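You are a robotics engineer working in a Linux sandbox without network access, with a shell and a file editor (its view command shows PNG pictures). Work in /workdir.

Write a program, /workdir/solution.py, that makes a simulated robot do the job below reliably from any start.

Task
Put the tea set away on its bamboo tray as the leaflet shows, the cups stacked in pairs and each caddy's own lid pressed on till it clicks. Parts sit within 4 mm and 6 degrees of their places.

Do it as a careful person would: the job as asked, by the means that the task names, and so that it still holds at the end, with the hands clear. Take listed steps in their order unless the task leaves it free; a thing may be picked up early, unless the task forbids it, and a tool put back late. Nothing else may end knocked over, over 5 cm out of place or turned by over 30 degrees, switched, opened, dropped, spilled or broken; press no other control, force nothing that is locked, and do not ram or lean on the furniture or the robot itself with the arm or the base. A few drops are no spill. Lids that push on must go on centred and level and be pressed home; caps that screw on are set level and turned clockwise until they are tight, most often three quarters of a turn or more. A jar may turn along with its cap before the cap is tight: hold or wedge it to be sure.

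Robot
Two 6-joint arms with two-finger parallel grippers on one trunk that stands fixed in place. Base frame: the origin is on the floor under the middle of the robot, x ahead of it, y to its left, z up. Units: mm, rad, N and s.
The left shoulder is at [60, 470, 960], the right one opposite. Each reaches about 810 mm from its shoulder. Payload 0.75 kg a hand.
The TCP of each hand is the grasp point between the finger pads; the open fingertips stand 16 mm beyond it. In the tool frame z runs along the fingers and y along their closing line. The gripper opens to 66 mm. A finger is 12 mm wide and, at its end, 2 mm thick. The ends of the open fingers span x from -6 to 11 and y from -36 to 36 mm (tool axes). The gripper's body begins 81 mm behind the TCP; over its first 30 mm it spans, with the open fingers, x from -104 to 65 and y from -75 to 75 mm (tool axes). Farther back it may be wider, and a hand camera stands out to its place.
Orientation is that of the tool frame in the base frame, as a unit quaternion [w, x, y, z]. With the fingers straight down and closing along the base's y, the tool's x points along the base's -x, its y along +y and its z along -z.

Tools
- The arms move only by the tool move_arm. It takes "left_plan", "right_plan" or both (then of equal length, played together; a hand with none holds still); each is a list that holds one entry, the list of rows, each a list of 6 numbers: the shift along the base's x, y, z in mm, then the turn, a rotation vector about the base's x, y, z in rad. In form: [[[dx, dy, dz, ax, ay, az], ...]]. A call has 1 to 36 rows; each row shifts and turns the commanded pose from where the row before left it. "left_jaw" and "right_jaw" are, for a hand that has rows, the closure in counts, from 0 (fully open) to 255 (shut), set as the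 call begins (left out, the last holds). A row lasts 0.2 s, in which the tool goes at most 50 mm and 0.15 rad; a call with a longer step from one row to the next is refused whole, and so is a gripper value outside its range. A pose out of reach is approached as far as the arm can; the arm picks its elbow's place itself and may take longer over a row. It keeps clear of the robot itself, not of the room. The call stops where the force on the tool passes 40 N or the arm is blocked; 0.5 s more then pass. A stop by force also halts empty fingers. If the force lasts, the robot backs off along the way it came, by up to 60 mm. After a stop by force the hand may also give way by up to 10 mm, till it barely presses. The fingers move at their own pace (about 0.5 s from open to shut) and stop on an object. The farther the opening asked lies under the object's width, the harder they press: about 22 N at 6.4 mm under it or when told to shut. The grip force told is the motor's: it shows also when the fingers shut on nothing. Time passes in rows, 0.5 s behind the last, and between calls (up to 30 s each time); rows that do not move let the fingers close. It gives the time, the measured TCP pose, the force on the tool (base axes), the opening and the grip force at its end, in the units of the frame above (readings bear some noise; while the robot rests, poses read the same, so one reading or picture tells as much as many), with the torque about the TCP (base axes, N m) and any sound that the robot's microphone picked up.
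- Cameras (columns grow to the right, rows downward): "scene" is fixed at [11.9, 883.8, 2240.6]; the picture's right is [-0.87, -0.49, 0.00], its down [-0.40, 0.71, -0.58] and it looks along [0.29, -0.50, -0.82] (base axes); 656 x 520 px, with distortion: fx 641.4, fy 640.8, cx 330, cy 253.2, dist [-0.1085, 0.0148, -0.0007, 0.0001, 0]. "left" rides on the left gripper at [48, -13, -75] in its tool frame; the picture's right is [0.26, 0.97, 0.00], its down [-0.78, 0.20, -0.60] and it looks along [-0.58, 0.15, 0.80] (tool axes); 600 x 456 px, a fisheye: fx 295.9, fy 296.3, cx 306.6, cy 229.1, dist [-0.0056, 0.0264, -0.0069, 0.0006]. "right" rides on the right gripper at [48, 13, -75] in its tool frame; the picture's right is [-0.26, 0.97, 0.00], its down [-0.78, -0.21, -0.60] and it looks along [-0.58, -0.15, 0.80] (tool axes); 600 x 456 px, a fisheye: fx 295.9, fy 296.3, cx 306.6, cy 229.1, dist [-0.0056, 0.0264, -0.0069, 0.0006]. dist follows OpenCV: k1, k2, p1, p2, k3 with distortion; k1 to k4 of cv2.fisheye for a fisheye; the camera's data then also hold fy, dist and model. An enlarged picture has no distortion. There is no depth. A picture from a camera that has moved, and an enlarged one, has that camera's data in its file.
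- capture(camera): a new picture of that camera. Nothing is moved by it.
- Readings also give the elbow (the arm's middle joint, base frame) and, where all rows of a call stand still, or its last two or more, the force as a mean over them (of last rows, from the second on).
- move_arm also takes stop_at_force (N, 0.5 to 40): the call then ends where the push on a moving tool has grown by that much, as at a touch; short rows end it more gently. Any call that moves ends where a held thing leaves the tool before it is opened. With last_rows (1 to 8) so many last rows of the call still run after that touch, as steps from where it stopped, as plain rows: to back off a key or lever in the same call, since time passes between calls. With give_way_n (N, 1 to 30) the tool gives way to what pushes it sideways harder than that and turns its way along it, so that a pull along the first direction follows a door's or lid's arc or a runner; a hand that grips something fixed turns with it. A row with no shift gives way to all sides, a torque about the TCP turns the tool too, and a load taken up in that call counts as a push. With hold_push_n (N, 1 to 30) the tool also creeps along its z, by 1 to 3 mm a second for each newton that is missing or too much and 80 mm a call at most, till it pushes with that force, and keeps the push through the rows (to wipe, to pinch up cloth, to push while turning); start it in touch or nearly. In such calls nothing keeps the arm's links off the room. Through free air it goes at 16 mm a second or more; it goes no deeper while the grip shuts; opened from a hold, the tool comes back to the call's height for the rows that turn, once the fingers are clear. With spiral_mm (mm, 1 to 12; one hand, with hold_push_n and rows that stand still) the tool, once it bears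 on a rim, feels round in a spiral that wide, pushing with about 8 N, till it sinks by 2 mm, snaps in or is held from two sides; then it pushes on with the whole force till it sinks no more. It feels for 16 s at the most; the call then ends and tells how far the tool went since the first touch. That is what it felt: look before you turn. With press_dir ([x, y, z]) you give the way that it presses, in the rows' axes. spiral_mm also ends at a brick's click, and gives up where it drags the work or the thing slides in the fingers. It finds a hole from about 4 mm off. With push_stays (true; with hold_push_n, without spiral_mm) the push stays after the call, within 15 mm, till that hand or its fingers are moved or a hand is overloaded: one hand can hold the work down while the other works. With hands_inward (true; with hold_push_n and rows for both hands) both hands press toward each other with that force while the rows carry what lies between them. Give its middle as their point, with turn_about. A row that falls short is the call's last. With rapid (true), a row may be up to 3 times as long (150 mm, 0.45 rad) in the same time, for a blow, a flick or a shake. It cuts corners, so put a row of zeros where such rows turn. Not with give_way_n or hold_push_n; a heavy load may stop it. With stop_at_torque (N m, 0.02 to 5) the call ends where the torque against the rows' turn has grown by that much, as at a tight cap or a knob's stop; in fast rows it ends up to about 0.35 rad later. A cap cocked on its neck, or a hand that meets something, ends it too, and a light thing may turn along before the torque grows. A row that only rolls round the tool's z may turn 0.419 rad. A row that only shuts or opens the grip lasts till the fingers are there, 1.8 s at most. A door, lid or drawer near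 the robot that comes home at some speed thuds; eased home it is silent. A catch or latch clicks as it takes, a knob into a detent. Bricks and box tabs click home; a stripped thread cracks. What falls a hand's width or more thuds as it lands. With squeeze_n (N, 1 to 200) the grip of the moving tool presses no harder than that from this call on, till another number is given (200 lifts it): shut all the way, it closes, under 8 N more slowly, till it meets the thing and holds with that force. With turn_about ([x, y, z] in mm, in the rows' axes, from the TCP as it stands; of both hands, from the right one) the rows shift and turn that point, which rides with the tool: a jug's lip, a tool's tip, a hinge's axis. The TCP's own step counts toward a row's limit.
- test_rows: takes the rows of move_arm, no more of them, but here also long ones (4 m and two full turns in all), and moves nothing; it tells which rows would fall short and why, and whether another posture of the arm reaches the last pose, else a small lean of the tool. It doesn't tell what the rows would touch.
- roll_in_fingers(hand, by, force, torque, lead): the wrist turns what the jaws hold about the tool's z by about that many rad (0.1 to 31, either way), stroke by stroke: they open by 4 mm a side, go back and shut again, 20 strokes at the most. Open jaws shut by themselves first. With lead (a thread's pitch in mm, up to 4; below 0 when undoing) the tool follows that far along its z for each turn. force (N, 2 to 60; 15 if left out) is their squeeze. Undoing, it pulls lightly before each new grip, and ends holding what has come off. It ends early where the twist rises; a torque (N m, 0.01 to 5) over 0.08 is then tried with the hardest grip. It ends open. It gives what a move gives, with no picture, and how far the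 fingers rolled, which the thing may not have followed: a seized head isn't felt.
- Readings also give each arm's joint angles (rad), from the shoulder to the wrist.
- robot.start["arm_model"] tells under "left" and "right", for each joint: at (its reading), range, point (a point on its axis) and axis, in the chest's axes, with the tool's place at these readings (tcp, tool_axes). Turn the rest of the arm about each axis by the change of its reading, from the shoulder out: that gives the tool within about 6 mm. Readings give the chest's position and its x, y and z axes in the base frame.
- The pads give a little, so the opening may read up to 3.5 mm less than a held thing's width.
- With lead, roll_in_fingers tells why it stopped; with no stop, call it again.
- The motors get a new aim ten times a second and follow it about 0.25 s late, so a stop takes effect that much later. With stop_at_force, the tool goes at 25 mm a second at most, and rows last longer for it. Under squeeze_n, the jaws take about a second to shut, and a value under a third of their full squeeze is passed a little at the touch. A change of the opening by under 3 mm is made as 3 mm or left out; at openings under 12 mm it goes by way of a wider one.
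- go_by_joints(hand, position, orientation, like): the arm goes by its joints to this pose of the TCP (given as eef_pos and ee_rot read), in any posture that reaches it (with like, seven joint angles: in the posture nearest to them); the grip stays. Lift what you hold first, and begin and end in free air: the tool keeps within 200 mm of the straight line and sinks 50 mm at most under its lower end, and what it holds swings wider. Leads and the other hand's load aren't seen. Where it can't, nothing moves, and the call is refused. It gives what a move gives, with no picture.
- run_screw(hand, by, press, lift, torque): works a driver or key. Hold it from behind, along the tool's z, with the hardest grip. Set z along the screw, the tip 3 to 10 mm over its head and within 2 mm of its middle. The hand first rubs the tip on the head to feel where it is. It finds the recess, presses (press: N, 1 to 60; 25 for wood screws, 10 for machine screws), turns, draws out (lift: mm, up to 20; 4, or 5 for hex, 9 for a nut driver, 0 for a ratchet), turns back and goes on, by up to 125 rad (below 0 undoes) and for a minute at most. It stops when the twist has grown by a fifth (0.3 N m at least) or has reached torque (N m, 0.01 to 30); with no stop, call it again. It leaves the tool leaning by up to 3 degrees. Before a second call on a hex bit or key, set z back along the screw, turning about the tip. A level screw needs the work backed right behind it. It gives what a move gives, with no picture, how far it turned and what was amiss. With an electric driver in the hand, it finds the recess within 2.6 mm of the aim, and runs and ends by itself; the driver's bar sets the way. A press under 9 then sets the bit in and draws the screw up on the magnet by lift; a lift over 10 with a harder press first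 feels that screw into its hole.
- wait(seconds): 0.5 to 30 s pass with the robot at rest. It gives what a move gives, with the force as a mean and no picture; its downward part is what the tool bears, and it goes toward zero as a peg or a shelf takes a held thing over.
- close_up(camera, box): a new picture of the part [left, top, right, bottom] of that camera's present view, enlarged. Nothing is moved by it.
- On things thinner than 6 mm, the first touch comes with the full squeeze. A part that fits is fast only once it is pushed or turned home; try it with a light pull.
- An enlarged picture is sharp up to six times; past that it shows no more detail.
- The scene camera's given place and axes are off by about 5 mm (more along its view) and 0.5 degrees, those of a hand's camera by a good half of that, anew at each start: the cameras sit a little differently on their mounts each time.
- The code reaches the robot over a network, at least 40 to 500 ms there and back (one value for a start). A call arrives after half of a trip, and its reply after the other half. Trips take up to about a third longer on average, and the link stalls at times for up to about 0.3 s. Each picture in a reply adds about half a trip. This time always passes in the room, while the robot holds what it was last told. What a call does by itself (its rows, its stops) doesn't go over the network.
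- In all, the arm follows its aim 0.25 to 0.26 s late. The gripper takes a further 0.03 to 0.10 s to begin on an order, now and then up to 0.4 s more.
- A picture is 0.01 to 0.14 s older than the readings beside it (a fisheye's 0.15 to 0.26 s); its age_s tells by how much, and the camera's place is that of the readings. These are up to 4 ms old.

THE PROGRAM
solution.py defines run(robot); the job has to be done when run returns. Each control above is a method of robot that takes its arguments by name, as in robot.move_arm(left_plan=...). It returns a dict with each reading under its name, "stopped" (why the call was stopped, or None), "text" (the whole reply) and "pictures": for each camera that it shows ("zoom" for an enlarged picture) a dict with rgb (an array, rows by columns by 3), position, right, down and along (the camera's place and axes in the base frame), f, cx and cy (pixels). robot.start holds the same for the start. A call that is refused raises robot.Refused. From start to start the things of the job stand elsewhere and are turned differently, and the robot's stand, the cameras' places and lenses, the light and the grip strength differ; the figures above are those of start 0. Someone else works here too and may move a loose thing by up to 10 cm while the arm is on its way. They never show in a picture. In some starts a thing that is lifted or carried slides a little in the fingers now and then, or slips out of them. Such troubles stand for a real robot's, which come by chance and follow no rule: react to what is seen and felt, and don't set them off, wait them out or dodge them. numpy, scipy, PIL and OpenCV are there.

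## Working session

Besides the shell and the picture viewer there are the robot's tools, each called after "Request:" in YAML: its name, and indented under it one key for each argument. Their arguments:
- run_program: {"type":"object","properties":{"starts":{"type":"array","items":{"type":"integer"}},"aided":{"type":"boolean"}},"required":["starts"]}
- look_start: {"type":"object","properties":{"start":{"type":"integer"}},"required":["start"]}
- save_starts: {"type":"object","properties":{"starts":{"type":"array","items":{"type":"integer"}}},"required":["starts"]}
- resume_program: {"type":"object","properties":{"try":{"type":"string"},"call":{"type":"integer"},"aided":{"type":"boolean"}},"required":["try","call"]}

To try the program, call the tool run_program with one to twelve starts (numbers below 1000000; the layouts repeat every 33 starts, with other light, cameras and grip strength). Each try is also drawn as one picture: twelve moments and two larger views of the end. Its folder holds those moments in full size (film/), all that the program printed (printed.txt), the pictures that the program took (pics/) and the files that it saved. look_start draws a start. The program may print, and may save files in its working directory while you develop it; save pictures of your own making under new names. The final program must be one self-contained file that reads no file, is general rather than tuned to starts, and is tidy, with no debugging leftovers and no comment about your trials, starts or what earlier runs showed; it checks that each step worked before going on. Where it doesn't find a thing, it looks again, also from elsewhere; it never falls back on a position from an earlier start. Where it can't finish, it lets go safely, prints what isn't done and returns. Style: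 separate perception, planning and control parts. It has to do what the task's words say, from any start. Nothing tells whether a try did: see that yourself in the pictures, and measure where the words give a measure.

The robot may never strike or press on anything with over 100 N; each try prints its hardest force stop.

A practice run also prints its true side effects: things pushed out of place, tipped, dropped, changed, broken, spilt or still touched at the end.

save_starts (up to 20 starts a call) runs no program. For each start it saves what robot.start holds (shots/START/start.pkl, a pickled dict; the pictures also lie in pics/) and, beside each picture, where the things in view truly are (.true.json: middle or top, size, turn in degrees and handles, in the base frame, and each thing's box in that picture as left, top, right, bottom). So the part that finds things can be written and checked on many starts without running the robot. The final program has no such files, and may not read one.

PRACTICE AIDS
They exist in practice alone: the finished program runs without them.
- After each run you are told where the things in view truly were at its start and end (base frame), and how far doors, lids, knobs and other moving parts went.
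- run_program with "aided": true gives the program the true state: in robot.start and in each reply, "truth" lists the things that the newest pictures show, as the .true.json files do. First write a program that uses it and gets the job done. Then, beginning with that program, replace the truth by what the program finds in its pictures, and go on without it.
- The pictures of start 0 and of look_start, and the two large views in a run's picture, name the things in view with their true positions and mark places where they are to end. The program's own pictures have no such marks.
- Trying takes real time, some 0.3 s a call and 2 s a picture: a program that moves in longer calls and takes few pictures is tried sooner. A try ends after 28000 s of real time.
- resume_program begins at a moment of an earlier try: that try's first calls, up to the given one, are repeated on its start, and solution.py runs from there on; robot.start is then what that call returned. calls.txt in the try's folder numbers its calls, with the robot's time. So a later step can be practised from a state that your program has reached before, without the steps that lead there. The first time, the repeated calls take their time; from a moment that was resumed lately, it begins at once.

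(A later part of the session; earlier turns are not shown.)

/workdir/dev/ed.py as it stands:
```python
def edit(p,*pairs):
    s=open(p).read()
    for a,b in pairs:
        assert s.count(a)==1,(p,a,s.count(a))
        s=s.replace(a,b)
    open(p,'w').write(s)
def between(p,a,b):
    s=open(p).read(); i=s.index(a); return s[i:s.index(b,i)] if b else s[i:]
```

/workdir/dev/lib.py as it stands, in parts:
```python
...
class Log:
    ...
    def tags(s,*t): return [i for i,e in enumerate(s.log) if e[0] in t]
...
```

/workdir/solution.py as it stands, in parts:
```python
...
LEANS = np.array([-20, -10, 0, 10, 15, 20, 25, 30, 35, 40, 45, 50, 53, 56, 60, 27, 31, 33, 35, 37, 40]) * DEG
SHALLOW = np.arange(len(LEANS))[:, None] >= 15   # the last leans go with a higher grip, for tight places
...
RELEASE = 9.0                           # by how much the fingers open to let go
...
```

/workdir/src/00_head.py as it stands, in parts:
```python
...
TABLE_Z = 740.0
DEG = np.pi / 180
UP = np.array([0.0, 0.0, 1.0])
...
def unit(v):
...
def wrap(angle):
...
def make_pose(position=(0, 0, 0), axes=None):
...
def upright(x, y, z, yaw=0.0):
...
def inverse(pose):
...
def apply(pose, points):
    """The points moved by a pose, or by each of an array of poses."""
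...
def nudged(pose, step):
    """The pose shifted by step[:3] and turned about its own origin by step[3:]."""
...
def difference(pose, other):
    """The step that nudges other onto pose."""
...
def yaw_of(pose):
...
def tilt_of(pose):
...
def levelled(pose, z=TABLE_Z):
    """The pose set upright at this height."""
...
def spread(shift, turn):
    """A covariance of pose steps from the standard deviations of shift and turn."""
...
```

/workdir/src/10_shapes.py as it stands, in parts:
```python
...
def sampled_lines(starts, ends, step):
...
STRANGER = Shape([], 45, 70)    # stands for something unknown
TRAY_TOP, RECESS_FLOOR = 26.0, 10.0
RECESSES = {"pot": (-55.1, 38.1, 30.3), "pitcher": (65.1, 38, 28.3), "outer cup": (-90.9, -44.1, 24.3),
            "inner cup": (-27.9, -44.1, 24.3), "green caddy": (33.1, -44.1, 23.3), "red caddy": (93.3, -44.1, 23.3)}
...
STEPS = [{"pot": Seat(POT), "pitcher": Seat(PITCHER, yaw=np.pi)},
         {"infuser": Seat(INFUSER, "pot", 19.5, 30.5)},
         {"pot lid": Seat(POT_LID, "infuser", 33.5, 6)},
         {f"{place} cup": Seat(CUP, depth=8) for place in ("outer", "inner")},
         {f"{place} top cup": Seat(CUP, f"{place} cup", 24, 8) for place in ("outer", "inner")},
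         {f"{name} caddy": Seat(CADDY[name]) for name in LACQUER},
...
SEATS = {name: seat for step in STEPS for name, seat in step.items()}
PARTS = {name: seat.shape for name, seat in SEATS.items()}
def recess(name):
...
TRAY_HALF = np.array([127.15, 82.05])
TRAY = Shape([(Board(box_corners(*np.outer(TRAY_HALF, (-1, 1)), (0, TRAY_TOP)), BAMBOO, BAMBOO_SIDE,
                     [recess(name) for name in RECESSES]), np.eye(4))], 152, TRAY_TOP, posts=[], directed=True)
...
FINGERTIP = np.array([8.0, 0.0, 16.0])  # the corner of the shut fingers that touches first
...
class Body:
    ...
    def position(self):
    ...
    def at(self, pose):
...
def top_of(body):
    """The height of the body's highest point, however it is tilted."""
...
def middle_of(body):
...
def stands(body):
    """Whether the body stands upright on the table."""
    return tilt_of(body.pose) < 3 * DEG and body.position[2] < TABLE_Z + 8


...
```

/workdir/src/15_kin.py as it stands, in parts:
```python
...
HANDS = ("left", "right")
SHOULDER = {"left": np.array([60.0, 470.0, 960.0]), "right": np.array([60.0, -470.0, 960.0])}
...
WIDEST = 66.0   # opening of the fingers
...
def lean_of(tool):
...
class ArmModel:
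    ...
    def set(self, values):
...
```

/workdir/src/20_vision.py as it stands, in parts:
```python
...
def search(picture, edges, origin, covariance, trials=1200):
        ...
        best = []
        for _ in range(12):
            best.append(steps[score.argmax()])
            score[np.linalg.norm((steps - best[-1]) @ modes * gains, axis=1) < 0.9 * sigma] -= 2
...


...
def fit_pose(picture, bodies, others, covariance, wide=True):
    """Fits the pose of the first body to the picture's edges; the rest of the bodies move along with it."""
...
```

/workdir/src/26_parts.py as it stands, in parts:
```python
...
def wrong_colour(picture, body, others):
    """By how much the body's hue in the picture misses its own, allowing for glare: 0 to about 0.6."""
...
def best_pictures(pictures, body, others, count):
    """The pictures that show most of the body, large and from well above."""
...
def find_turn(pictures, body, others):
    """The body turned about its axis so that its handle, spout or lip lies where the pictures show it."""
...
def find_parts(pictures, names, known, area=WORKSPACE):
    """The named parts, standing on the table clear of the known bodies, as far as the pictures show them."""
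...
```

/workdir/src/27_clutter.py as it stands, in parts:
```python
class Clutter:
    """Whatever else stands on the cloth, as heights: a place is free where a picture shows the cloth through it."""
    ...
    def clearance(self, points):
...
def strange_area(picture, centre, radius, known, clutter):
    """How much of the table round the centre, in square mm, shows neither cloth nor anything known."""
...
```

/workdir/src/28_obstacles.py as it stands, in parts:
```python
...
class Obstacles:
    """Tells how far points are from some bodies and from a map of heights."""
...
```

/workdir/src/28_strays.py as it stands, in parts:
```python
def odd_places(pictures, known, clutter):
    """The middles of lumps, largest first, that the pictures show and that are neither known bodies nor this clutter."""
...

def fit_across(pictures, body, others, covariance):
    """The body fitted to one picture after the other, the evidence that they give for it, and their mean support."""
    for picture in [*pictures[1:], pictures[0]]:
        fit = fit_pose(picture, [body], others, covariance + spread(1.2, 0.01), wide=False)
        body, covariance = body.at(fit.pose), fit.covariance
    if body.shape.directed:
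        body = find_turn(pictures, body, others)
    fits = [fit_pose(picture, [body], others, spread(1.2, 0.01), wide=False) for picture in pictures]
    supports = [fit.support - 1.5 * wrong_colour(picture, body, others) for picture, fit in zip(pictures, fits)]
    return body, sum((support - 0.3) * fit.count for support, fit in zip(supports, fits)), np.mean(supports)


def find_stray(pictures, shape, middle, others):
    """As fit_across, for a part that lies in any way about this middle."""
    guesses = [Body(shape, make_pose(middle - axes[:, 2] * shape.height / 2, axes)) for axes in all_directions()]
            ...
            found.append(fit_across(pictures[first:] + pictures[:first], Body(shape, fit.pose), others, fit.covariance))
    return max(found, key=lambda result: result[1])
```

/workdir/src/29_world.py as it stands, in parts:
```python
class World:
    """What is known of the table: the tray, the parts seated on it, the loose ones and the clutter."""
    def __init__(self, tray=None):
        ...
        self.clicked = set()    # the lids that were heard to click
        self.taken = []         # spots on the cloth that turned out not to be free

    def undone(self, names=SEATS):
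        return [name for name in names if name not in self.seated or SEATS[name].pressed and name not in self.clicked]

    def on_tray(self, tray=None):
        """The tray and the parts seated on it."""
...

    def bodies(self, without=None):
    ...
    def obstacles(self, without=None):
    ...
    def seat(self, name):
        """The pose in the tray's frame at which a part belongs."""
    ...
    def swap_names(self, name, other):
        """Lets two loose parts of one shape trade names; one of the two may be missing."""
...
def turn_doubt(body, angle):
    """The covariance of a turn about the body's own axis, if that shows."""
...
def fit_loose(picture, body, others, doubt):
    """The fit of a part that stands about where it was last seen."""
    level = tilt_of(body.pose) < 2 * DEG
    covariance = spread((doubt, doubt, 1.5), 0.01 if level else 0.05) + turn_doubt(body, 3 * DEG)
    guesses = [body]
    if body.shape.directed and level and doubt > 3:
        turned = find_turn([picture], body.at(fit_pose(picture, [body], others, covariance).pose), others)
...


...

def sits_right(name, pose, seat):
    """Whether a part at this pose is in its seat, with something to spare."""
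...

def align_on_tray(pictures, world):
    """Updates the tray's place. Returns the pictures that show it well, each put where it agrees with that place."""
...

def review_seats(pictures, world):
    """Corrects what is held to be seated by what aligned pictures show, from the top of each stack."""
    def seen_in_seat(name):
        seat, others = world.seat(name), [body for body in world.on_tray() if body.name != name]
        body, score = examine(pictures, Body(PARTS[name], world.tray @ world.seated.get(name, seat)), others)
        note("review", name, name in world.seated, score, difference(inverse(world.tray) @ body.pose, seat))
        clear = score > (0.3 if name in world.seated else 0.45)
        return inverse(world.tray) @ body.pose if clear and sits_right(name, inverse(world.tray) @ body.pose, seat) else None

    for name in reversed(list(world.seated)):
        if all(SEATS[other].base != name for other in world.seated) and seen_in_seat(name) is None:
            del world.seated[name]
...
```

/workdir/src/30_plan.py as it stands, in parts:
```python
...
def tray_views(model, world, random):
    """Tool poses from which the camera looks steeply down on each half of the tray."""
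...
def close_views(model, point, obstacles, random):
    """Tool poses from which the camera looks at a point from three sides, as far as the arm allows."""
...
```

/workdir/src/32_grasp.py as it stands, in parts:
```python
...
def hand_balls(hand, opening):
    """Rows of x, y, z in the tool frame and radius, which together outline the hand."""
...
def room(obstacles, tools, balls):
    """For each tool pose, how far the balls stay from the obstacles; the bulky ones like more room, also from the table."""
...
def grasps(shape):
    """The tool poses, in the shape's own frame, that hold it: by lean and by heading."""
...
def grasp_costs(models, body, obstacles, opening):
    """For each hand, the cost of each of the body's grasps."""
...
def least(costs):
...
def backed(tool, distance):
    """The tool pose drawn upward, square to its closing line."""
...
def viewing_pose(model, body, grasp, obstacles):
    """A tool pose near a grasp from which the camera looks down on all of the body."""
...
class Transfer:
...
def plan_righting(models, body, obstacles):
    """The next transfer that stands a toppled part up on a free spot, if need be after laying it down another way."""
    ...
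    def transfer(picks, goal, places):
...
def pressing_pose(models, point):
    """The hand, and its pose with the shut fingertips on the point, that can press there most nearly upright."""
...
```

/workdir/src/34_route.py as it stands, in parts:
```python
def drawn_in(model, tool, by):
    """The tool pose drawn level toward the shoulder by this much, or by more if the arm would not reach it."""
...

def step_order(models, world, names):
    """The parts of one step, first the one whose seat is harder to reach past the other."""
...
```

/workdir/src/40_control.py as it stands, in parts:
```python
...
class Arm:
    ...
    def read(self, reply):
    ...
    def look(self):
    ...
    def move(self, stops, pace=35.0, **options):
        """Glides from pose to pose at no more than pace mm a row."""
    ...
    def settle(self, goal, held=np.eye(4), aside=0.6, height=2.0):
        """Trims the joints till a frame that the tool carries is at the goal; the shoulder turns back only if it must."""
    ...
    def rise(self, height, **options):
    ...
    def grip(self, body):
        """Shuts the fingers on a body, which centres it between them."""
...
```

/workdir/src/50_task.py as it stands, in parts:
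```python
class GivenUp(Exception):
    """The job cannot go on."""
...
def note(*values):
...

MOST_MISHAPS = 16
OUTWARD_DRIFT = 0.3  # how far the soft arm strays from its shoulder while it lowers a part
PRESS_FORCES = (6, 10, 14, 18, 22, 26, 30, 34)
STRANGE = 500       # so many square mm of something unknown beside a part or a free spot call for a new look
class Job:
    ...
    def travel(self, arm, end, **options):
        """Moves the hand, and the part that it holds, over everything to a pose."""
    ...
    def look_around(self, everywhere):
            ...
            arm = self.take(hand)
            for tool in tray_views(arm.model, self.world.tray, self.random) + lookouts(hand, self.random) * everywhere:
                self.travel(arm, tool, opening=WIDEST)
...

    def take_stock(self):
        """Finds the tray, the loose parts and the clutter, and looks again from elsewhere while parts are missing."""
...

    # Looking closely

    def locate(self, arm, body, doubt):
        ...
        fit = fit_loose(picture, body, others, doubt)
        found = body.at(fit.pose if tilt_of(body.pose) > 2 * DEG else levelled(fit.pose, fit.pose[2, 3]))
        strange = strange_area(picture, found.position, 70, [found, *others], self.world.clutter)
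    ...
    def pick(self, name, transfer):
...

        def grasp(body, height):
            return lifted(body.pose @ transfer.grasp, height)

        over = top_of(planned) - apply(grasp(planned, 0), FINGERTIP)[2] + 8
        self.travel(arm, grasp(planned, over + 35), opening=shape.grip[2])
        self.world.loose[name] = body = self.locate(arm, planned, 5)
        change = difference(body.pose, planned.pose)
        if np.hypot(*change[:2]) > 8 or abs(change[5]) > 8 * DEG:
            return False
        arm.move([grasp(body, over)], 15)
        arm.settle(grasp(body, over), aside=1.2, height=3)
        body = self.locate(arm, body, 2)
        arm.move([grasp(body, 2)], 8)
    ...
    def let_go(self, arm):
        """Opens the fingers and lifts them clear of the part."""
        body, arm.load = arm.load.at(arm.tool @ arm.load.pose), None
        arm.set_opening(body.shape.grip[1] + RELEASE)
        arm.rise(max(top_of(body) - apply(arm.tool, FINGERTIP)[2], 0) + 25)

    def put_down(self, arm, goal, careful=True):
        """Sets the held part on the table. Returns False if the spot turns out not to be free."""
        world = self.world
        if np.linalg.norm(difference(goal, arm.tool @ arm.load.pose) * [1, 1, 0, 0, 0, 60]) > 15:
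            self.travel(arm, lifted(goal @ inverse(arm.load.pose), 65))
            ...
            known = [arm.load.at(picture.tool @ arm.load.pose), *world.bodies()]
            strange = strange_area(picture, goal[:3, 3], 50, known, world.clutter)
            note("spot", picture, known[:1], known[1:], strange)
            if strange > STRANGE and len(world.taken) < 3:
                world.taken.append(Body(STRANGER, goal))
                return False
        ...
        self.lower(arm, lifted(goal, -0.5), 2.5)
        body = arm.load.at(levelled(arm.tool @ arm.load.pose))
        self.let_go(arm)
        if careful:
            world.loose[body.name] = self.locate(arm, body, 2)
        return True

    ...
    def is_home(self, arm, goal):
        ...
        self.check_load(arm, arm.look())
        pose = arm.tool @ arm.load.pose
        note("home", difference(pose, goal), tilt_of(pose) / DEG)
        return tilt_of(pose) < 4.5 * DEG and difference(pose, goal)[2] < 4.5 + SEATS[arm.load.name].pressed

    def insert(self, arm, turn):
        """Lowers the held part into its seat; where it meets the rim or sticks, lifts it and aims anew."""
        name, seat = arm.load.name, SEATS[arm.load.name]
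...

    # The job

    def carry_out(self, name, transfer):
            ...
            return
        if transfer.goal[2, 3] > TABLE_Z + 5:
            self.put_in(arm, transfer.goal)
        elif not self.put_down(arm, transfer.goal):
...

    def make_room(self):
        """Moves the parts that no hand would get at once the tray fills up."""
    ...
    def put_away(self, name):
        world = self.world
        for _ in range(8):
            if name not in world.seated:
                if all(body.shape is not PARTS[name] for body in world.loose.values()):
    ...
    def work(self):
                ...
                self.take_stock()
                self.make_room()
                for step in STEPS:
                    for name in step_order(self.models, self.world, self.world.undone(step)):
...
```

View /workdir/view/a.png

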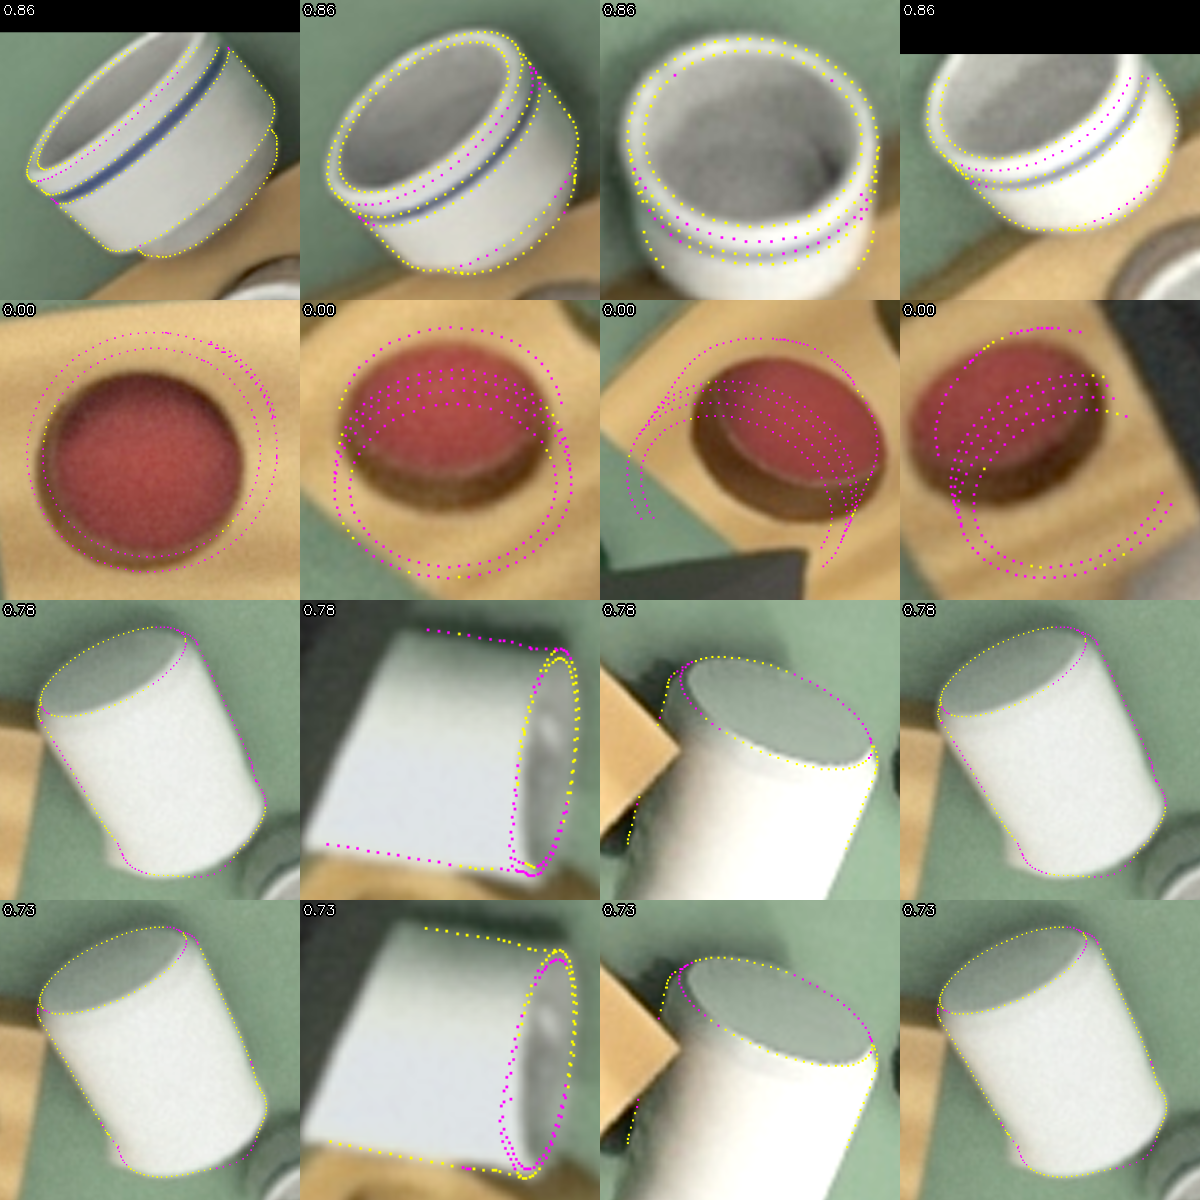

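```bash
cd /workdir && python - <<'E'
exec(open('/workdir/dev/ed.py').read())
p='src/28_strays.py'
edit(p,(between(p,'def fit_across','def find_stray'),'''def fit_across(pictures, body, others, covariance):
    """The body fitted to one picture after the other, the evidence that they give for it, and their mean support."""
    for turn_first in (False, True)[not body.shape.directed:]:
        if turn_first and body.shape.directed:
            body, covariance = find_turn(pictures, body, others), covariance + turn_doubt(body, 3 * DEG)
        for picture in pictures[::-1]:
            fit = fit_pose(picture, [body], others, covariance + spread(0.8, 0.006), wide=False)
            body, covariance = body.at(fit.pose), fit.covariance
    fits = [fit_pose(picture, [body], others, spread(1.2, 0.01), wide=False) for picture in pictures]
    supports = [fit.support - 1.5 * wrong_colour(picture, body, others) for picture, fit in zip(pictures, fits)]
    return body, sum((support - 0.3) * fit.count for support, fit in zip(supports, fits)), np.mean(supports or 0)


'''),
("    return max(found, key=lambda result: result[1])\n","    return max(found, key=lambda result: result[1] * (1.2 if tilt_of(result[0].pose) < 20 * DEG else 1))\n"))
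p='src/29_world.py'
edit(p,
 ('''        self.taken = []         # spots on the cloth that turned out not to be free
''','''        self.taken = []         # spots on the cloth that turned out not to be free
        self.first_clutter = None
'''),
 ('''    def on_tray(self''','''    def missing(self):
        return [name for name in PARTS if name not in self.seated and name not in self.loose]

    def open_seats(self):
        """The parts whose seats are empty and ready for them."""
        return [name for name, seat in SEATS.items() if name not in self.seated and seat.base in (None, *self.seated)]

    def enter(self, body):
        """Notes a missing part that has turned up: in a seat that fits it, or loose."""
        on_tray = inverse(self.tray) @ body.pose
        names = [name for name in self.missing() if PARTS[name] is body.shape]
        for name in self.open_seats():
            if PARTS[name] is body.shape and sits_right(name, on_tray, self.seat(name)):
                self.swap_names(name, names[0])
                self.seated[name] = levelled(on_tray, self.seat(name)[2, 3])
                return
        self.loose[names[0]] = Body(body.shape, levelled(body.pose) if stands(body) else body.pose, names[0])

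    def on_tray(self'''),
 (between(p,'def review_seats',None),'''def review_seats(pictures, world):
    """Takes what aligned pictures no longer show in its seat off the list, from the top of each stack."""
    for name in reversed(list(world.seated)):
        if all(SEATS[other].base != name for other in world.seated):
            body = Body(PARTS[name], world.tray @ world.seated[name])
            others = [other for other in world.on_tray() if other.name != name]
            body, _, support = fit_across(best_pictures(pictures, body, others, 3), body, others, spread(1.5, 0.04))
            note("review", name, True, support, difference(inverse(world.tray) @ body.pose, world.seat(name)), tilt_of(body.pose) / DEG)
            if support < 0.3 or not sits_right(name, inverse(world.tray) @ body.pose, world.seat(name)):
                del world.seated[name]
'''))
p='src/50_task.py'
edit(p,
 ("tray_views(arm.model, self.world.tray, self.random)","tray_views(arm.model, self.world, self.random)"),
 (between(p,'    def take_stock','    # Looking closely'),'''    def identify(self, place, pictures):
        """Looks at a place from close by and notes the missing part that lies there, if any."""
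        world = self.world
        world.taken = [Body(STRANGER, make_pose(place - 30 * UP))]
        for hand in sorted(HANDS, key=lambda hand: -self.arms[hand].tool[0, 3]):
            for tool in close_views(self.models[hand], place, world.obstacles(), self.random):
                self.travel(self.take(hand), tool, opening=WIDEST)
                pictures.append(self.arms[hand].look())
        shapes, world.taken = dict.fromkeys(PARTS[name] for name in world.missing()), []
        body, evidence, support = max((find_stray(pictures, shape, place, world.bodies()) for shape in shapes), key=lambda found: found[1])
        note("stray", pictures, [body], world.bodies(), place.round(), middle_of(body).round(), body.pose[:3, 2].round(2), evidence, support)
        if support > 0.42:
            world.enter(body)

    def find_strays(self, pictures, before):
        """Searches for the parts that no longer stand where they stood before; they may have fallen anywhere."""
        world = self.world
        moved = [body for body in world.loose.values() if not any(
            old.shape is body.shape and np.linalg.norm(old.position - body.position) < 8 for old in before)]
        world.loose = {name: body for name, body in world.loose.items() if body not in moved}
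        if world.missing():
            shapes = [PARTS[name] for name in world.missing()]
            seats = [Body(PARTS[name], world.tray @ world.seat(name)) for name in world.open_seats() if PARTS[name] in shapes]
            for place in [*map(middle_of, moved), *odd_places(pictures, world.bodies(), world.first_clutter), *map(middle_of, seats)]:
                if world.missing() and all(np.linalg.norm(middle_of(body) - place) > 30 for body in world.loose.values()):
                    self.identify(place, pictures)

    def take_stock(self):
        """Finds the tray, the loose parts and the clutter, and looks again from elsewhere while parts are missing."""
        world, before = self.world, [body for body in self.world.loose.values() if stands(body)]
        if world.tray is None:
            pictures = [picture for hand in HANDS[::-1] for picture in self.calibrate(hand)]
            for picture in pictures:
                picture.place()
            world.tray = self.calibration.tray
        else:
            pictures = self.review_tray(everywhere=True)
        for again in (True, True, False):
            wanted = [name for name in PARTS if name not in world.seated]
            world.loose, world.taken = find_parts(pictures, wanted, world.on_tray()), []
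            world.clutter = Clutter(pictures, world.bodies())
            if world.first_clutter:
                self.find_strays(pictures, before)
                world.clutter = Clutter(pictures, world.bodies())
            note("stock", pictures, world.bodies(), world.missing())
            if not world.missing() or not again:
                break
            pictures += self.review_tray(everywhere=True)
        world.first_clutter = world.first_clutter or world.clutter
        world.clicked -= set(world.loose)

'''),
 (between(p,'        def grasp(body, height):','        arm.move([grasp(body, over)], 15)'),'''        def grasp(body, height):
            return backed(body.pose @ transfer.grasp, height)

        self.travel(arm, viewing_pose(arm.model, planned, grasp(planned, 0), self.world.obstacles()), opening=shape.grip[2])
        self.world.loose[name] = body = self.locate(arm, planned, 5)
        change = difference(body.pose, planned.pose)
        if np.hypot(*change[:2]) > 8 or np.linalg.norm(change[3:]) > 8 * DEG:
            return False
        over = top_of(body) - apply(grasp(body, 0), FINGERTIP)[2] + 8
        if abs(lean_of(arm.tool) - lean_of(grasp(body, 0))) > 15 * DEG:
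            self.travel(arm, grasp(body, over + 15))
'''),
 ('''        """Opens the fingers and lifts them clear of the part."""
''','''        """Opens the fingers and lifts them clear of the part, to where the camera sees it."""
'''),
 ('''        arm.rise(max(top_of(body) - apply(arm.tool, FINGERTIP)[2], 0) + 25)
''','''        arm.rise(max(top_of(body) - apply(arm.tool, FINGERTIP)[2], 0) + 25)
        if not -25 * DEG < lean_of(arm.tool) < 27 * DEG:
            self.world.taken.append(body)
            self.travel(arm, viewing_pose(arm.model, body, arm.tool, self.world.obstacles()))
            self.world.taken.remove(body)
'''),
 ("* [1, 1, 0, 0, 0, 60]) > 15","* [1, 1, 0, 60, 60, 60]) > 15"),
 ("strange_area(picture, goal[:3, 3], 50,","strange_area(picture, middle_of(arm.load.at(goal)), 50,"),
 ("world.taken.append(Body(STRANGER, goal))","world.taken.append(Body(STRANGER, levelled(goal)))"),
 ('''        body = arm.load.at(levelled(arm.tool @ arm.load.pose))
        self.let_go(arm)
        if careful:
            world.loose[body.name] = self.locate(arm, body, 2)
''','''        pose = arm.tool @ arm.load.pose
        body = arm.load.at(levelled(pose) if tilt_of(goal) < DEG else pose)
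        self.let_go(arm)
        if careful:
            world.loose[body.name] = self.locate(arm, body, 2 if stands(body) else 5)
'''),
 ('''        return tilt_of(pose) < 4.5 * DEG and difference(pose, goal)[2] < 4.5 + SEATS[arm.load.name].pressed
''','''        seat = SEATS[arm.load.name]
        return tilt_of(pose) < 4.5 * DEG and difference(pose, goal)[2] < max(4.5, seat.depth / 4) + seat.pressed
'''),
 ("        if transfer.goal[2, 3] > TABLE_Z + 5:\n","        if transfer.to_seat:\n"),
 ('''    def make_room(self):''','''    def stand_up(self):
        """Stands the parts that have toppled or stick askew somewhere on the table, the highest first."""
        for _ in range(10):
            toppled = [body for body in self.world.loose.values() if not stands(body)]
            if not toppled:
                return
            body = max(toppled, key=top_of)
            self.carry_out(body.name, plan_righting(self.models, body, self.world.obstacles(body.name)))
        raise GivenUp("a toppled part could not be stood up")

    def make_room(self):'''),
 ("        for _ in range(8):\n            if name not in world.seated:","        for _ in range(12):\n            if name not in world.seated:"),
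 ("                self.make_room()\n","                self.stand_up()\n                self.make_room()\n"),
)
E
cat > dev/t58.py <<'E'
exec(open('/workdir/dev/lib.py').read())
# find_stray on parts that stand upright (must stay upright), from survey pictures
for run in sys.argv[1:]:
    L=Log(run); P,B,_=L[L.tags('stock')[0]]; out=[]
    for b in B[1:]:
        if 'top' in b.name or 'outer' in b.name: continue
        others=[o for o in B if o is not b]
        f,ev,sup=find_stray(P,b.shape,middle_of(b)+[3,-3,4],others)
        out.append('%s t%.0f d%.1f z%.1f y%.0f %.2f'%(b.name,tilt_of(f.pose)/DEG,np.linalg.norm(f.position[:2]-b.position[:2]),f.position[2]-740,b.shape.directed*wrap(yaw_of(f.pose)-yaw_of(b.pose))/DEG,sup))
    print(run[-3:],'; '.join(out),flush=True)
E
(timeout 550 python dev/t58.py 021_start122 021_start124 021_start126 > /tmp/a.txt &  timeout 550 python dev/t58.py 021_start128 021_start130 021_start132 > /tmp/b.txt; wait); cat /tmp/a.txt /tmp/b.txt
```

```text
122 red lid t1 d0.6 z-1.4 y-0 0.82; inner cup t0 d0.5 z0.1 y0 0.86; pot lid t0 d0.4 z-0.1 y-0 0.77; pitcher t1 d1.8 z0.4 y7 0.80; pot t0 d1.1 z-1.4 y-0 0.80; red caddy t1 d0.3 z-0.9 y-0 0.74; infuser t1 d1.7 z1.6 y-0 0.74; green caddy t0 d0.9 z0.7 y0 0.73; green lid t3 d0.6 z-0.7 y-0 0.69
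124 red lid t1 d0.3 z-0.5 y0 0.83; inner cup t3 d1.6 z0.2 y0 0.82; pot t1 d0.9 z-0.6 y-0 0.82; green caddy t1 d0.4 z-0.6 y0 0.82; infuser t1 d0.9 z0.7 y0 0.68; pot lid t1 d0.7 z0.1 y-0 0.74; red caddy t0 d0.3 z-0.1 y0 0.79; pitcher t2 d2.1 z1.0 y-5 0.70; green lid t4 d0.2 z-1.0 y0 0.71
126 inner cup t1 d0.7 z-0.0 y0 0.79; red lid t1 d0.8 z-1.4 y0 0.78; pot t1 d1.2 z-1.0 y-0 0.76; pot lid t1 d0.2 z0.2 y-0 0.68; pitcher t0 d0.1 z1.4 y-14 0.63; infuser t2 d1.3 z1.1 y-0 0.63; green lid t2 d0.6 z-0.4 y-0 0.67; red caddy t1 d0.8 z-1.0 y0 0.65; green caddy t2 d0.6 z0.4 y-0 0.64
128 red lid t3 d0.4 z-0.9 y0 0.82; inner cup t0 d0.3 z0.1 y-0 0.86; pot t1 d1.3 z-0.4 y-1 0.74; green caddy t0 d0.1 z0.3 y-0 0.66; red caddy t1 d0.1 z-0.5 y-0 0.69; pot lid t1 d0.2 z-0.3 y0 0.60; pitcher t1 d0.6 z1.3 y-69 0.63; green lid t2 d0.1 z0.9 y-0 0.64; infuser t0 d0.4 z-0.6 y-0 0.59
130 red lid t3 d0.4 z-0.4 y0 0.81; inner cup t3 d1.3 z0.6 y-0 0.89; pot t1 d0.4 z-0.2 y0 0.80; red caddy t0 d0.1 z0.2 y0 0.77; infuser t1 d1.3 z1.0 y0 0.71; pot lid t1 d0.4 z0.1 y-0 0.70; green lid t3 d0.6 z-0.2 y0 0.70; green caddy t1 d0.6 z-0.6 y0 0.72; pitcher t2 d1.0 z1.0 y-51 0.64
132 red lid t4 d0.7 z-0.1 y0 0.84; inner cup t1 d1.2 z0.8 y0 0.87; pot t1 d0.6 z-0.9 y-0 0.80; green caddy t1 d0.3 z-1.7 y-0 0.81; pot lid t1 d0.1 z-0.2 y-0 0.73; red caddy t0 d0.6 z-0.4 y-0 0.71; pitcher t2 d0.6 z1.1 y-14 0.65; green lid t2 d0.8 z-0.5 y-0 0.59; infuser t2 d2.4 z0.8 y0 0.60
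```

```bash
cd /workdir && python - <<'E'
exec(open('/workdir/dev/ed.py').read())
edit('src/10_shapes.py',("    return tilt_of(body.pose) < 3 * DEG and body.position[2] < TABLE_Z + 8","    return tilt_of(body.pose) < 10 * DEG and body.position[2] < TABLE_Z + 8"))
edit('src/29_world.py',('''    level = tilt_of(body.pose) < 2 * DEG
    covariance = spread((doubt, doubt, 1.5), 0.01 if level else 0.05) + turn_doubt(body, 3 * DEG)
    guesses = [body]
    if body.shape.directed and level and doubt > 3:''','''    covariance = spread((doubt, doubt, 1.5), 0.01 if stands(body) else 0.05) + turn_doubt(body, 3 * DEG)
    guesses = [body]
    if body.shape.directed and stands(body) and doubt > 3:'''))
edit('src/50_task.py',("found = body.at(fit.pose if tilt_of(body.pose) > 2 * DEG else levelled(fit.pose, fit.pose[2, 3]))","found = body.at(levelled(fit.pose, fit.pose[2, 3]) if stands(body) else fit.pose)"))
E
cat > dev/t59.py <<'E'
exec(open('/workdir/dev/lib.py').read())
# review_seats on logged stocks
import collections
acc=collections.defaultdict(list)
def note(tag,*v):
    if tag=='review': acc[v[0]].append([v[2],np.hypot(*v[3][:2]),v[3][2],v[4],v[3][5]/DEG*PARTS[v[0]].directed])
for d in sorted(sum((glob.glob('/workdir/runs/%s_*/log.pkl'%r) for r in sys.argv[1:]),[])):
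    L=Log(d.split('/')[-2])
    for i in L.tags('stock')[1:3]:
        P,B,_=L[i]; w=World(B[0].pose)
        w.seated={b.name:inverse(w.tray)@b.pose for b in B[1:] if b.position[2]>746}
        if not w.seated: continue
        before=set(w.seated); al=align_on_tray(P[-18:],w); review_seats(al,w)
        if before!=set(w.seated): print(d,i,before-set(w.seated))
for k,v in acc.items(): v=np.array(v); print(k,len(v),'min sup %.2f'%v[:,0].min(),'max',np.abs(v[:,1:]).max(0))
E
time python dev/t59.py 018 019 021
```

```text
pot 6 min sup 0.75 max [2.26 1.74 0.92 1.45]
pitcher 9 min sup 0.52 max [2.36 1.86 1.48 3.21]
inner cup 3 min sup 0.74 max [1.72 0.19 1.23 0.  ]
outer cup 5 min sup 0.70 max [1.18 2.26 3.82 0.  ]
pot lid 8 min sup 0.64 max [2.29 1.3  1.2  0.  ]
red lid 2 min sup 0.64 max [0.4  1.08 0.49 0.  ]
green lid 2 min sup 0.53 max [0.51 0.62 0.62 0.  ]
inner top cup 2 min sup 0.73 max [0.98 0.73 0.97 0.  ]
outer top cup 2 min sup 0.78 max [1.69 0.27 0.65 0.  ]
infuser 1 min sup 0.81 max [0.4  0.83 0.16 0.  ]
real	0m55.770s
user	0m55.581s
sys	0m0.660s
```

```bash
cd /workdir && python - <<'E'
exec(open('/workdir/dev/ed.py').read())
p='src/29_world.py'
edit(p,(between(p,'def sits_right','def align_on_tray'),'''def sits_right(name, pose, seat, share=0.8):
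    """Whether a part at this pose is in its seat, to within this share of what is allowed."""
    miss = difference(pose, seat) / share
    return (np.hypot(*miss[:2]) < 4.2 and miss[2] < 4 + SEATS[name].pressed and tilt_of(pose) < share * 5.7 * DEG
            and (not PARTS[name].directed or abs(miss[5]) < 5.2 * DEG))


'''),("not sits_right(name, inverse(world.tray) @ body.pose, world.seat(name)):","not sits_right(name, inverse(world.tray) @ body.pose, world.seat(name), 1):"))
p='src/34_route.py'
edit(p,(between(p,'def step_order',None),'''def seating_cost(models, world, order):
    """The costs of the hands' poses at the seats, if these parts are put away in this order."""
    world, costs = copy.copy(world), []
    for name in order:
        goal = Body(PARTS[name], world.tray @ world.seat(name))
        places = grasp_costs(models, goal, Obstacles(world.on_tray(), world.clutter), goal.shape.grip[1] + RELEASE)
        world.seated = {**world.seated, name: world.seat(name)}
        costs.append(min(least(places), 50))
    return np.array(costs)


def step_order(models, world, names):
    """The parts of one step, first the one whose seat is harder to reach past the other."""
    return min(itertools.permutations(names), key=lambda order: seating_cost(models, world, order).sum())


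def worst_seat(models, tray, clutter):
    """The cost of the seat that would be hardest to reach with the tray at this pose."""
    world, worst = World(tray), 0
    world.clutter = clutter
    for step in STEPS:
        worst = max(worst, min(seating_cost(models, world, order).max() for order in itertools.permutations(step)))
        world.seated.update({name: world.seat(name) for name in step})
    return worst
'''))
E
cat > dev/t60.py <<'E'
exec(open('/workdir/dev/lib.py').read())
for d in sorted(sum((glob.glob('/workdir/runs/%s_*/log.pkl'%r) for r in sys.argv[1:]),[])):
    L=Log(d.split('/')[-2]); P,B,_=L[L.tags('stock')[0]]; M={p.model.hand:p.model for p in P}; cl=Clutter(P,B)
    w=worst_seat(M,B[0].pose,cl); s=int(d.split('start')[1][:3]); print('%d(%d):%.1f'%(s,s%33,w),end='  ',flush=True)
    if w>3.5:
        print()
        for n,(x,y,r) in RECESSES.items():
            dr=B[0].pose[:3,:3]@unit([x,y,0]); print('    ',n,dr[:2],[round(worst_seat(M,make_pose(dr*k)@B[0].pose,cl),1) for k in (20,38)] if dr[0]<0.3 else '')
E
(timeout 570 python dev/t60.py 018 > /tmp/a.txt &  timeout 570 python dev/t60.py 019 021 > /tmp/b.txt; wait); cat /tmp/a.txt /tmp/b.txt | grep -v '\] $' | sed 's/np.float64//g'
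```

```text
100(1):2.6  101(2):2.8  102(3):2.4  103(4):2.8  105(6):2.3  107(8):2.1  108(9):3.2  110(11):2.0  111(12):2.7  112(13):50.0  
     pot [-0.49 -0.87] [(50.0), (50.0)]
     pitcher [-0.58  0.81] [(4.6), (4.6)]
113(14):2.5  114(15):2.9  115(16):2.8  116(17):2.0  117(18):2.2  118(19):2.0  119(20):2.0  120(21):2.1  121(22):3.5  122(23):2.0  123(24):3.2  124(25):2.3  125(26):2.5  126(27):2.2  127(28):1.9  128(29):2.3  129(30):2.0  130(31):2.6  131(32):3.4  132(0):3.0  
```

```bash
cd /workdir && cat > dev/t61.py <<'E'
exec(open('/workdir/dev/lib.py').read())
L=Log('019_start112'); P,B,_=L[L.tags('stock')[0]]; M={p.model.hand:p.model for p in P}; cl=Clutter(P,B)
print(B[0].position,yaw_of(B[0].pose)/DEG,{b.name:b.position[:2].round() for b in B[1:]})
for sh,turn in (((0,0),0),((-22,31),0),((-38,0),0),((-35,15),0),((-22,-31),0),((-33,-18),0),((-22,31),10),((-22,31),-10)):
    tray=make_pose((*sh,0))@B[0].pose@upright(0,0,0,turn*DEG); w=World(tray); w.clutter=cl; out=[]
    for step in STEPS:
        for n in step_order(M,w,step):
            g=Body(PARTS[n],tray@w.seat(n)); c=grasp_costs(M,g,w.obstacles(),g.shape.grip[1]+RELEASE); h=min(c,key=lambda h:c[h].min())
            i,j=np.unravel_index(c[h].argmin(),c[h].shape); t=g.pose@grasps(g.shape)[i,j]
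            out.append('%s%d%s(%.1f r%.0f)'%(h[0],round(LEANS[i]/DEG),'s'*int(SHALLOW[i,0]),c[h].min(),room(w.obstacles(),t,hand_balls(h,g.shape.grip[1]+RELEASE)))); w.seated[n]=w.seat(n)
    print(sh,turn,' '.join(out),'clear %.0f'%min(Obstacles([Body(TRAY,tray)]).clearance(b.position+5*UP)-b.shape.radius for b in B[1:]))
E
python dev/t61.py
```

```text
[586.97  59.6  740.  ] 95.4224506604515 {'outer cup': array([412., 352.]), 'red lid': array([ 555., -173.]), 'inner cup': array([603., 263.]), 'outer top cup': array([ 303., -140.]), 'inner top cup': array([405., -38.]), 'infuser': array([427.,  66.]), 'red caddy': array([ 473., -130.]), 'pitcher': array([448., 265.]), 'pot': array([723., 355.]), 'green caddy': array([ 645., -168.]), 'pot lid': array([323., 141.]), 'green lid': array([ 393., -167.])}
(0, 0) 0 l35(2.0 r7) l15(0.5 r20) l30(2.8 r4) l30(1.6 r9) r45(4.5 r3) r27s(inf r10) r45(2.7 r9) l40(2.4 r9) l30(1.3 r13) l25(0.9 r16) l30(2.3 r5) l25(1.8 r5) clear 29
(-22, 31) 0 l25(1.4 r7) l10(0.3 r20) l20(2.2 r4) l25(1.1 r9) r45(4.6 r3) l31s(2.7 r8) r45(2.8 r9) l30(1.5 r12) l25(0.8 r17) l15(0.6 r16) l25(1.8 r5) l15(1.5 r5) clear 17
(-38, 0) 0 l25(1.5 r7) l10(0.3 r20) l25(2.3 r4) l25(1.2 r9) r37s(2.9 r10) l31s(2.9 r8) r35(1.8 r11) l35(1.6 r12) l25(0.9 r17) l15(0.6 r16) l25(1.8 r5) l15(1.5 r5) clear 15
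(-35, 15) 0 l25(1.4 r7) l10(0.3 r20) l25(2.3 r4) l25(1.1 r9) r40s(3.3 r9) l31s(2.7 r8) r40(2.0 r11) l30(1.4 r12) l20(0.8 r16) l15(0.5 r16) l25(1.8 r5) l15(1.4 r5) clear 19
(-22, -31) 0 r25(1.5 r7) l15(0.5 r20) r25(2.3 r4) r25(1.1 r9) r35s(2.8 r9) r27s(inf r10) r35(1.6 r11) l40(2.5 r9) l30(1.3 r13) l25(0.9 r16) l30(2.3 r5) l20(1.8 r5) clear 2
(-33, -18) 0 r25(1.5 r7) l10(0.4 r20) r25(2.3 r4) r25(1.1 r9) r35s(2.8 r9) l33s(4.0 r6) r35(1.6 r11) l35(1.9 r11) l25(1.0 r17) l20(0.7 r16) l25(2.0 r5) l20(1.6 r5) clear 14
(-22, 31) 10 l25(1.5 r7) l10(0.3 r20) l25(2.4 r4) l25(1.2 r9) r27s(inf r10) l31s(2.6 r8) l45(3.0 r6) l30(1.4 r12) l20(0.7 r18) l10(0.4 r16) l20(1.7 r5) l15(1.4 r5) clear 6
(-22, 31) -10 l20(1.4 r7) l10(0.4 r20) l20(2.1 r4) l20(0.9 r9) r40s(3.2 r9) l31s(2.9 r8) r40(2.0 r12) l30(1.5 r11) l25(1.0 r14) l20(0.8 r12) l25(1.9 r5) l20(1.6 r5) clear 21
```

Request:
look_start:
  start: 13

```text
time: 0.0
left_eef_pos: [381.5, 169.0, 985.8]
left_ee_rot: [-0.005, 0.002, 1.0, 0.006]
left_wrist_force: [-0.4, -0.3, -0.5]
left_moment: [-0.03, 0.0, 0.01]
left_grip_width: 66.1
left_grasp_force: 0.0
left_joint angles: [0.752, 0.304, 0.0, 1.41, 0.0, 1.445, 0.749]
left_elbow: [167.1, 370.0, 1228.0]
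right_eef_pos: [316.2, -156.9, 1036.1]
right_ee_rot: [-0.005, -0.002, 1.0, -0.006]
right_wrist_force: [-0.2, -0.6, 0.5]
right_moment: [0.01, 0.02, -0.02]
right_grip_width: 66.1
right_grasp_force: 0.1
right_joint angles: [0.885, 0.164, 0.0, 1.44, 0.0, 1.552, 0.881]
right_elbow: [128.1, -386.1, 1245.9]
chest position: [0.0, -0.1, 959.9]
chest axes: [[1.0, 0.0, 0.0], [0.0, 1.0, 0.0], [0.0, 0.0, 1.0]]
pictures: runs/022_start13/pics/000_scene.png, runs/022_start13/pics/000_right.png, runs/022_start13/pics/000_left.png
```

View /workdir/runs/022_start13/pics/000_scene.png

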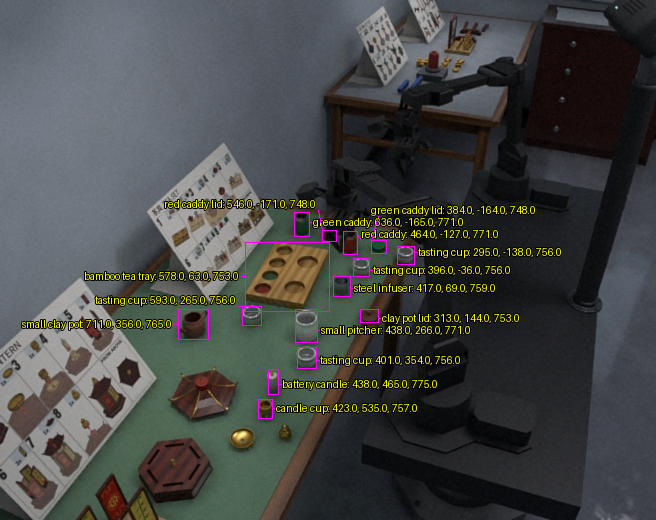

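```bash
cd /workdir && cat >> src/34_route.py <<'E'


def pull_on(tray, hand):
    """Of the recess nearest to this hand: a point just over its middle, its radius, and the way to the shoulder."""
    recesses = [(apply(tray, (x, y, RECESS_FLOOR + 5)), radius) for x, y, radius in RECESSES.values()]
    middle, radius = min(recesses, key=lambda recess: np.linalg.norm(recess[0] - SHOULDER[hand]))
    return middle, radius, unit((SHOULDER[hand] - middle) * [1, 1, 0])


def pulled(tray, hand, length):
    """The tray's pose after such a pull; it slides and turns as its friction on the cloth has it."""
    middle, _, way = pull_on(tray, hand)
    lever = (middle - tray[:3, 3]) * [1, 1, 0]
    turn = np.cross(lever, length * way) / (TRAY_HALF @ TRAY_HALF / 3 + lever @ lever)
    return nudged(tray, np.r_[length * way - np.cross(turn, lever), turn])


def plan_pulls(models, world):
    """Pulls, each a hand and a length, that draw the empty tray a little nearer if a seat is out of easy reach."""
    best = (0 if world.seated else worst_seat(models, world.tray, world.clutter) - 0.5, [])
    corners = np.array([(-1, -1), (1, -1), (1, 1), (-1, 1)]) * TRAY_HALF
    outline = sampled_lines(*(np.c_[ends, np.full(4, 5)] for ends in (corners, np.roll(corners, 1, 0))), 10)[0]
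    obstacles = Obstacles(world.loose.values(), world.clutter)
    for count, length in ((2, 25), (2, 18), (1, 36), (1, 22)) if best[0] > 3.5 else ():
        for hands in itertools.permutations(HANDS, count):
            tray, spare = world.tray, np.inf
            for hand in hands:
                tray = pulled(tray, hand, length)
                spare = min(spare, obstacles.clearance(apply(tray, outline)).min())
            if spare > 6 and np.linalg.norm(tray[:3, 3] - world.first_tray[:3, 3]) < FARTHEST_PULL:
                best = min(best, (worst_seat(models, tray, world.clutter), [(hand, length) for hand in hands]))
    return best[1]
E
python - <<'E'
exec(open('/workdir/dev/ed.py').read())
edit('src/34_route.py',("def drawn_in(model","FARTHEST_PULL = 40.0    # how far the tray may be moved from where it stood\n\n\ndef drawn_in(model"))
edit('src/29_world.py',("        self.first_clutter = None\n","        self.first_tray = self.first_clutter = None\n"))
edit('src/50_task.py',("            world.tray = self.calibration.tray\n","            world.tray = world.first_tray = self.calibration.tray\n"),
('''    # The job
''','''    def pull_tray(self, hand, length):
        """Draws the tray toward a shoulder with the shut fingertips in one of its recesses."""
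        world, arm, tip = self.world, self.take(hand), make_pose(FINGERTIP)
        axes = pressing_pose({hand: arm.model}, pull_on(world.tray, hand)[0])[1][:3, :3]
        self.travel(arm, make_pose(pull_on(world.tray, hand)[0] + 80 * UP, axes), opening=WIDEST)
        middle, radius, way = pull_on(self.check_tray(arm, arm.look()), hand)

        def fingertip(along, up=0):
            return make_pose(middle + along * way + up * UP, axes)

        arm.move([fingertip(0, 30) @ inverse(tip)], 15, opening=0)
        arm.move([fingertip(0, 2) @ inverse(tip)], 6)
        arm.settle(fingertip(0), tip, 1.5, 1.5)
        arm.move([fingertip(radius - FINGER_STANDOFF + length) @ inverse(tip)], 4, free=False)
        note("pulled", arm, difference(arm.tool @ tip, fingertip(radius - FINGER_STANDOFF + length)), arm.reply[hand + "_wrist_force"])
        arm.move([fingertip(length + 5) @ inverse(tip)], 6, free=False)
        arm.rise(50)
        world.tray = pulled(world.tray, hand, length)
        expected = world.tray
        self.review_tray(everywhere=False)
        note("drawn", difference(world.tray, expected), difference(world.tray, world.first_tray))

    # The job
'''),
("                self.make_room()\n","                for pull in plan_pulls(self.models, self.world):\n                    self.pull_tray(*pull)\n                self.make_room()\n"),
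("MOST_MISHAPS = 16\n","MOST_MISHAPS = 16\nFINGER_STANDOFF = 4.0   # how far the fingertip stays from a wall that the finger pulls on, less what the arm gives\n"))
E
cat > dev/t62.py <<'E'
exec(open('/workdir/dev/lib.py').read())
L=Log('019_start112'); P,B,_=L[L.tags('stock')[0]]; M={p.model.hand:p.model for p in P}; cl=Clutter(P,B)
w=World(B[0].pose); w.first_tray=w.tray; w.clutter=cl; w.loose={b.name:b for b in B[1:]}
t=time.time(); pl=plan_pulls(M,w); print(pl,time.time()-t); tr=w.tray
for p in pl: print(pressing_pose({p[0]:M[p[0]]},pull_on(tr,p[0])[0])[1][:3,2]); tr=pulled(tr,*p); print(difference(tr,w.tray)*[1,1,1,57,57,57],worst_seat(M,tr,cl))
for run,name in (('019_start115','inner top cup'),('019_start121','pitcher')):
    L=Log(run); st=L.tags('stock'); P0,B0,_=L[st[0]]; first=Clutter(P0,B0)
    P,B,missing=L[[i for i in st if L.log[i][2][2]][0]]; M={p.model.hand:p.model for p in P}
    b,ev,sup=find_stray(P,PARTS[name],odd_places(P,B,first)[0],B); ob=Obstacles(B,Clutter(P,B+[b]))
    t=time.time(); tr=plan_righting(M,b,ob); tool=b.pose@tr.grasp; end=tr.goal@tr.grasp
    print(run,tr.hand,'cost %.1f'%tr.cost,'pick lean %.0f roll %.0f room %.0f'%(lean_of(tool)/DEG,np.arcsin(tool[2,1])/DEG,room(ob,tool,hand_balls(tr.hand,b.shape.grip[2]))),'goal',tr.goal[:3,3],tilt_of(tr.goal)/DEG,'lean',lean_of(end)/DEG,'%.0fs'%(time.time()-t))
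E
python dev/t62.py; ./mk.sh h; python dev/t44.py | grep -v 'in top'
```

```text
[('right', 25), ('left', 25)] 7.6224799156188965
[ 0.42  0.4  -0.82]
[-15.72 -18.58   0.     0.     0.    -2.32] 50.0
[ 0.14 -0.11 -0.98]
[-32.58  -1.33   0.     0.     0.     0.27] 3.125131679188927
019_start115 right cost 3.5 pick lean 40 roll 0 room 20 goal [378. -86. 740.] 0.0 lean -24.99999999999999 6s
019_start121 left cost 5.9 pick lean -43 roll -5 room 10 goal [420.  64. 740.] 0.0 lean 45.00000000000001 3s
0.6904216874418769 [  0.38  -0.16 -23.35   1.5    0.56   2.08] 745.8230579702791 0.7042884826660156
0.774590118819244 10.178647399127877
```

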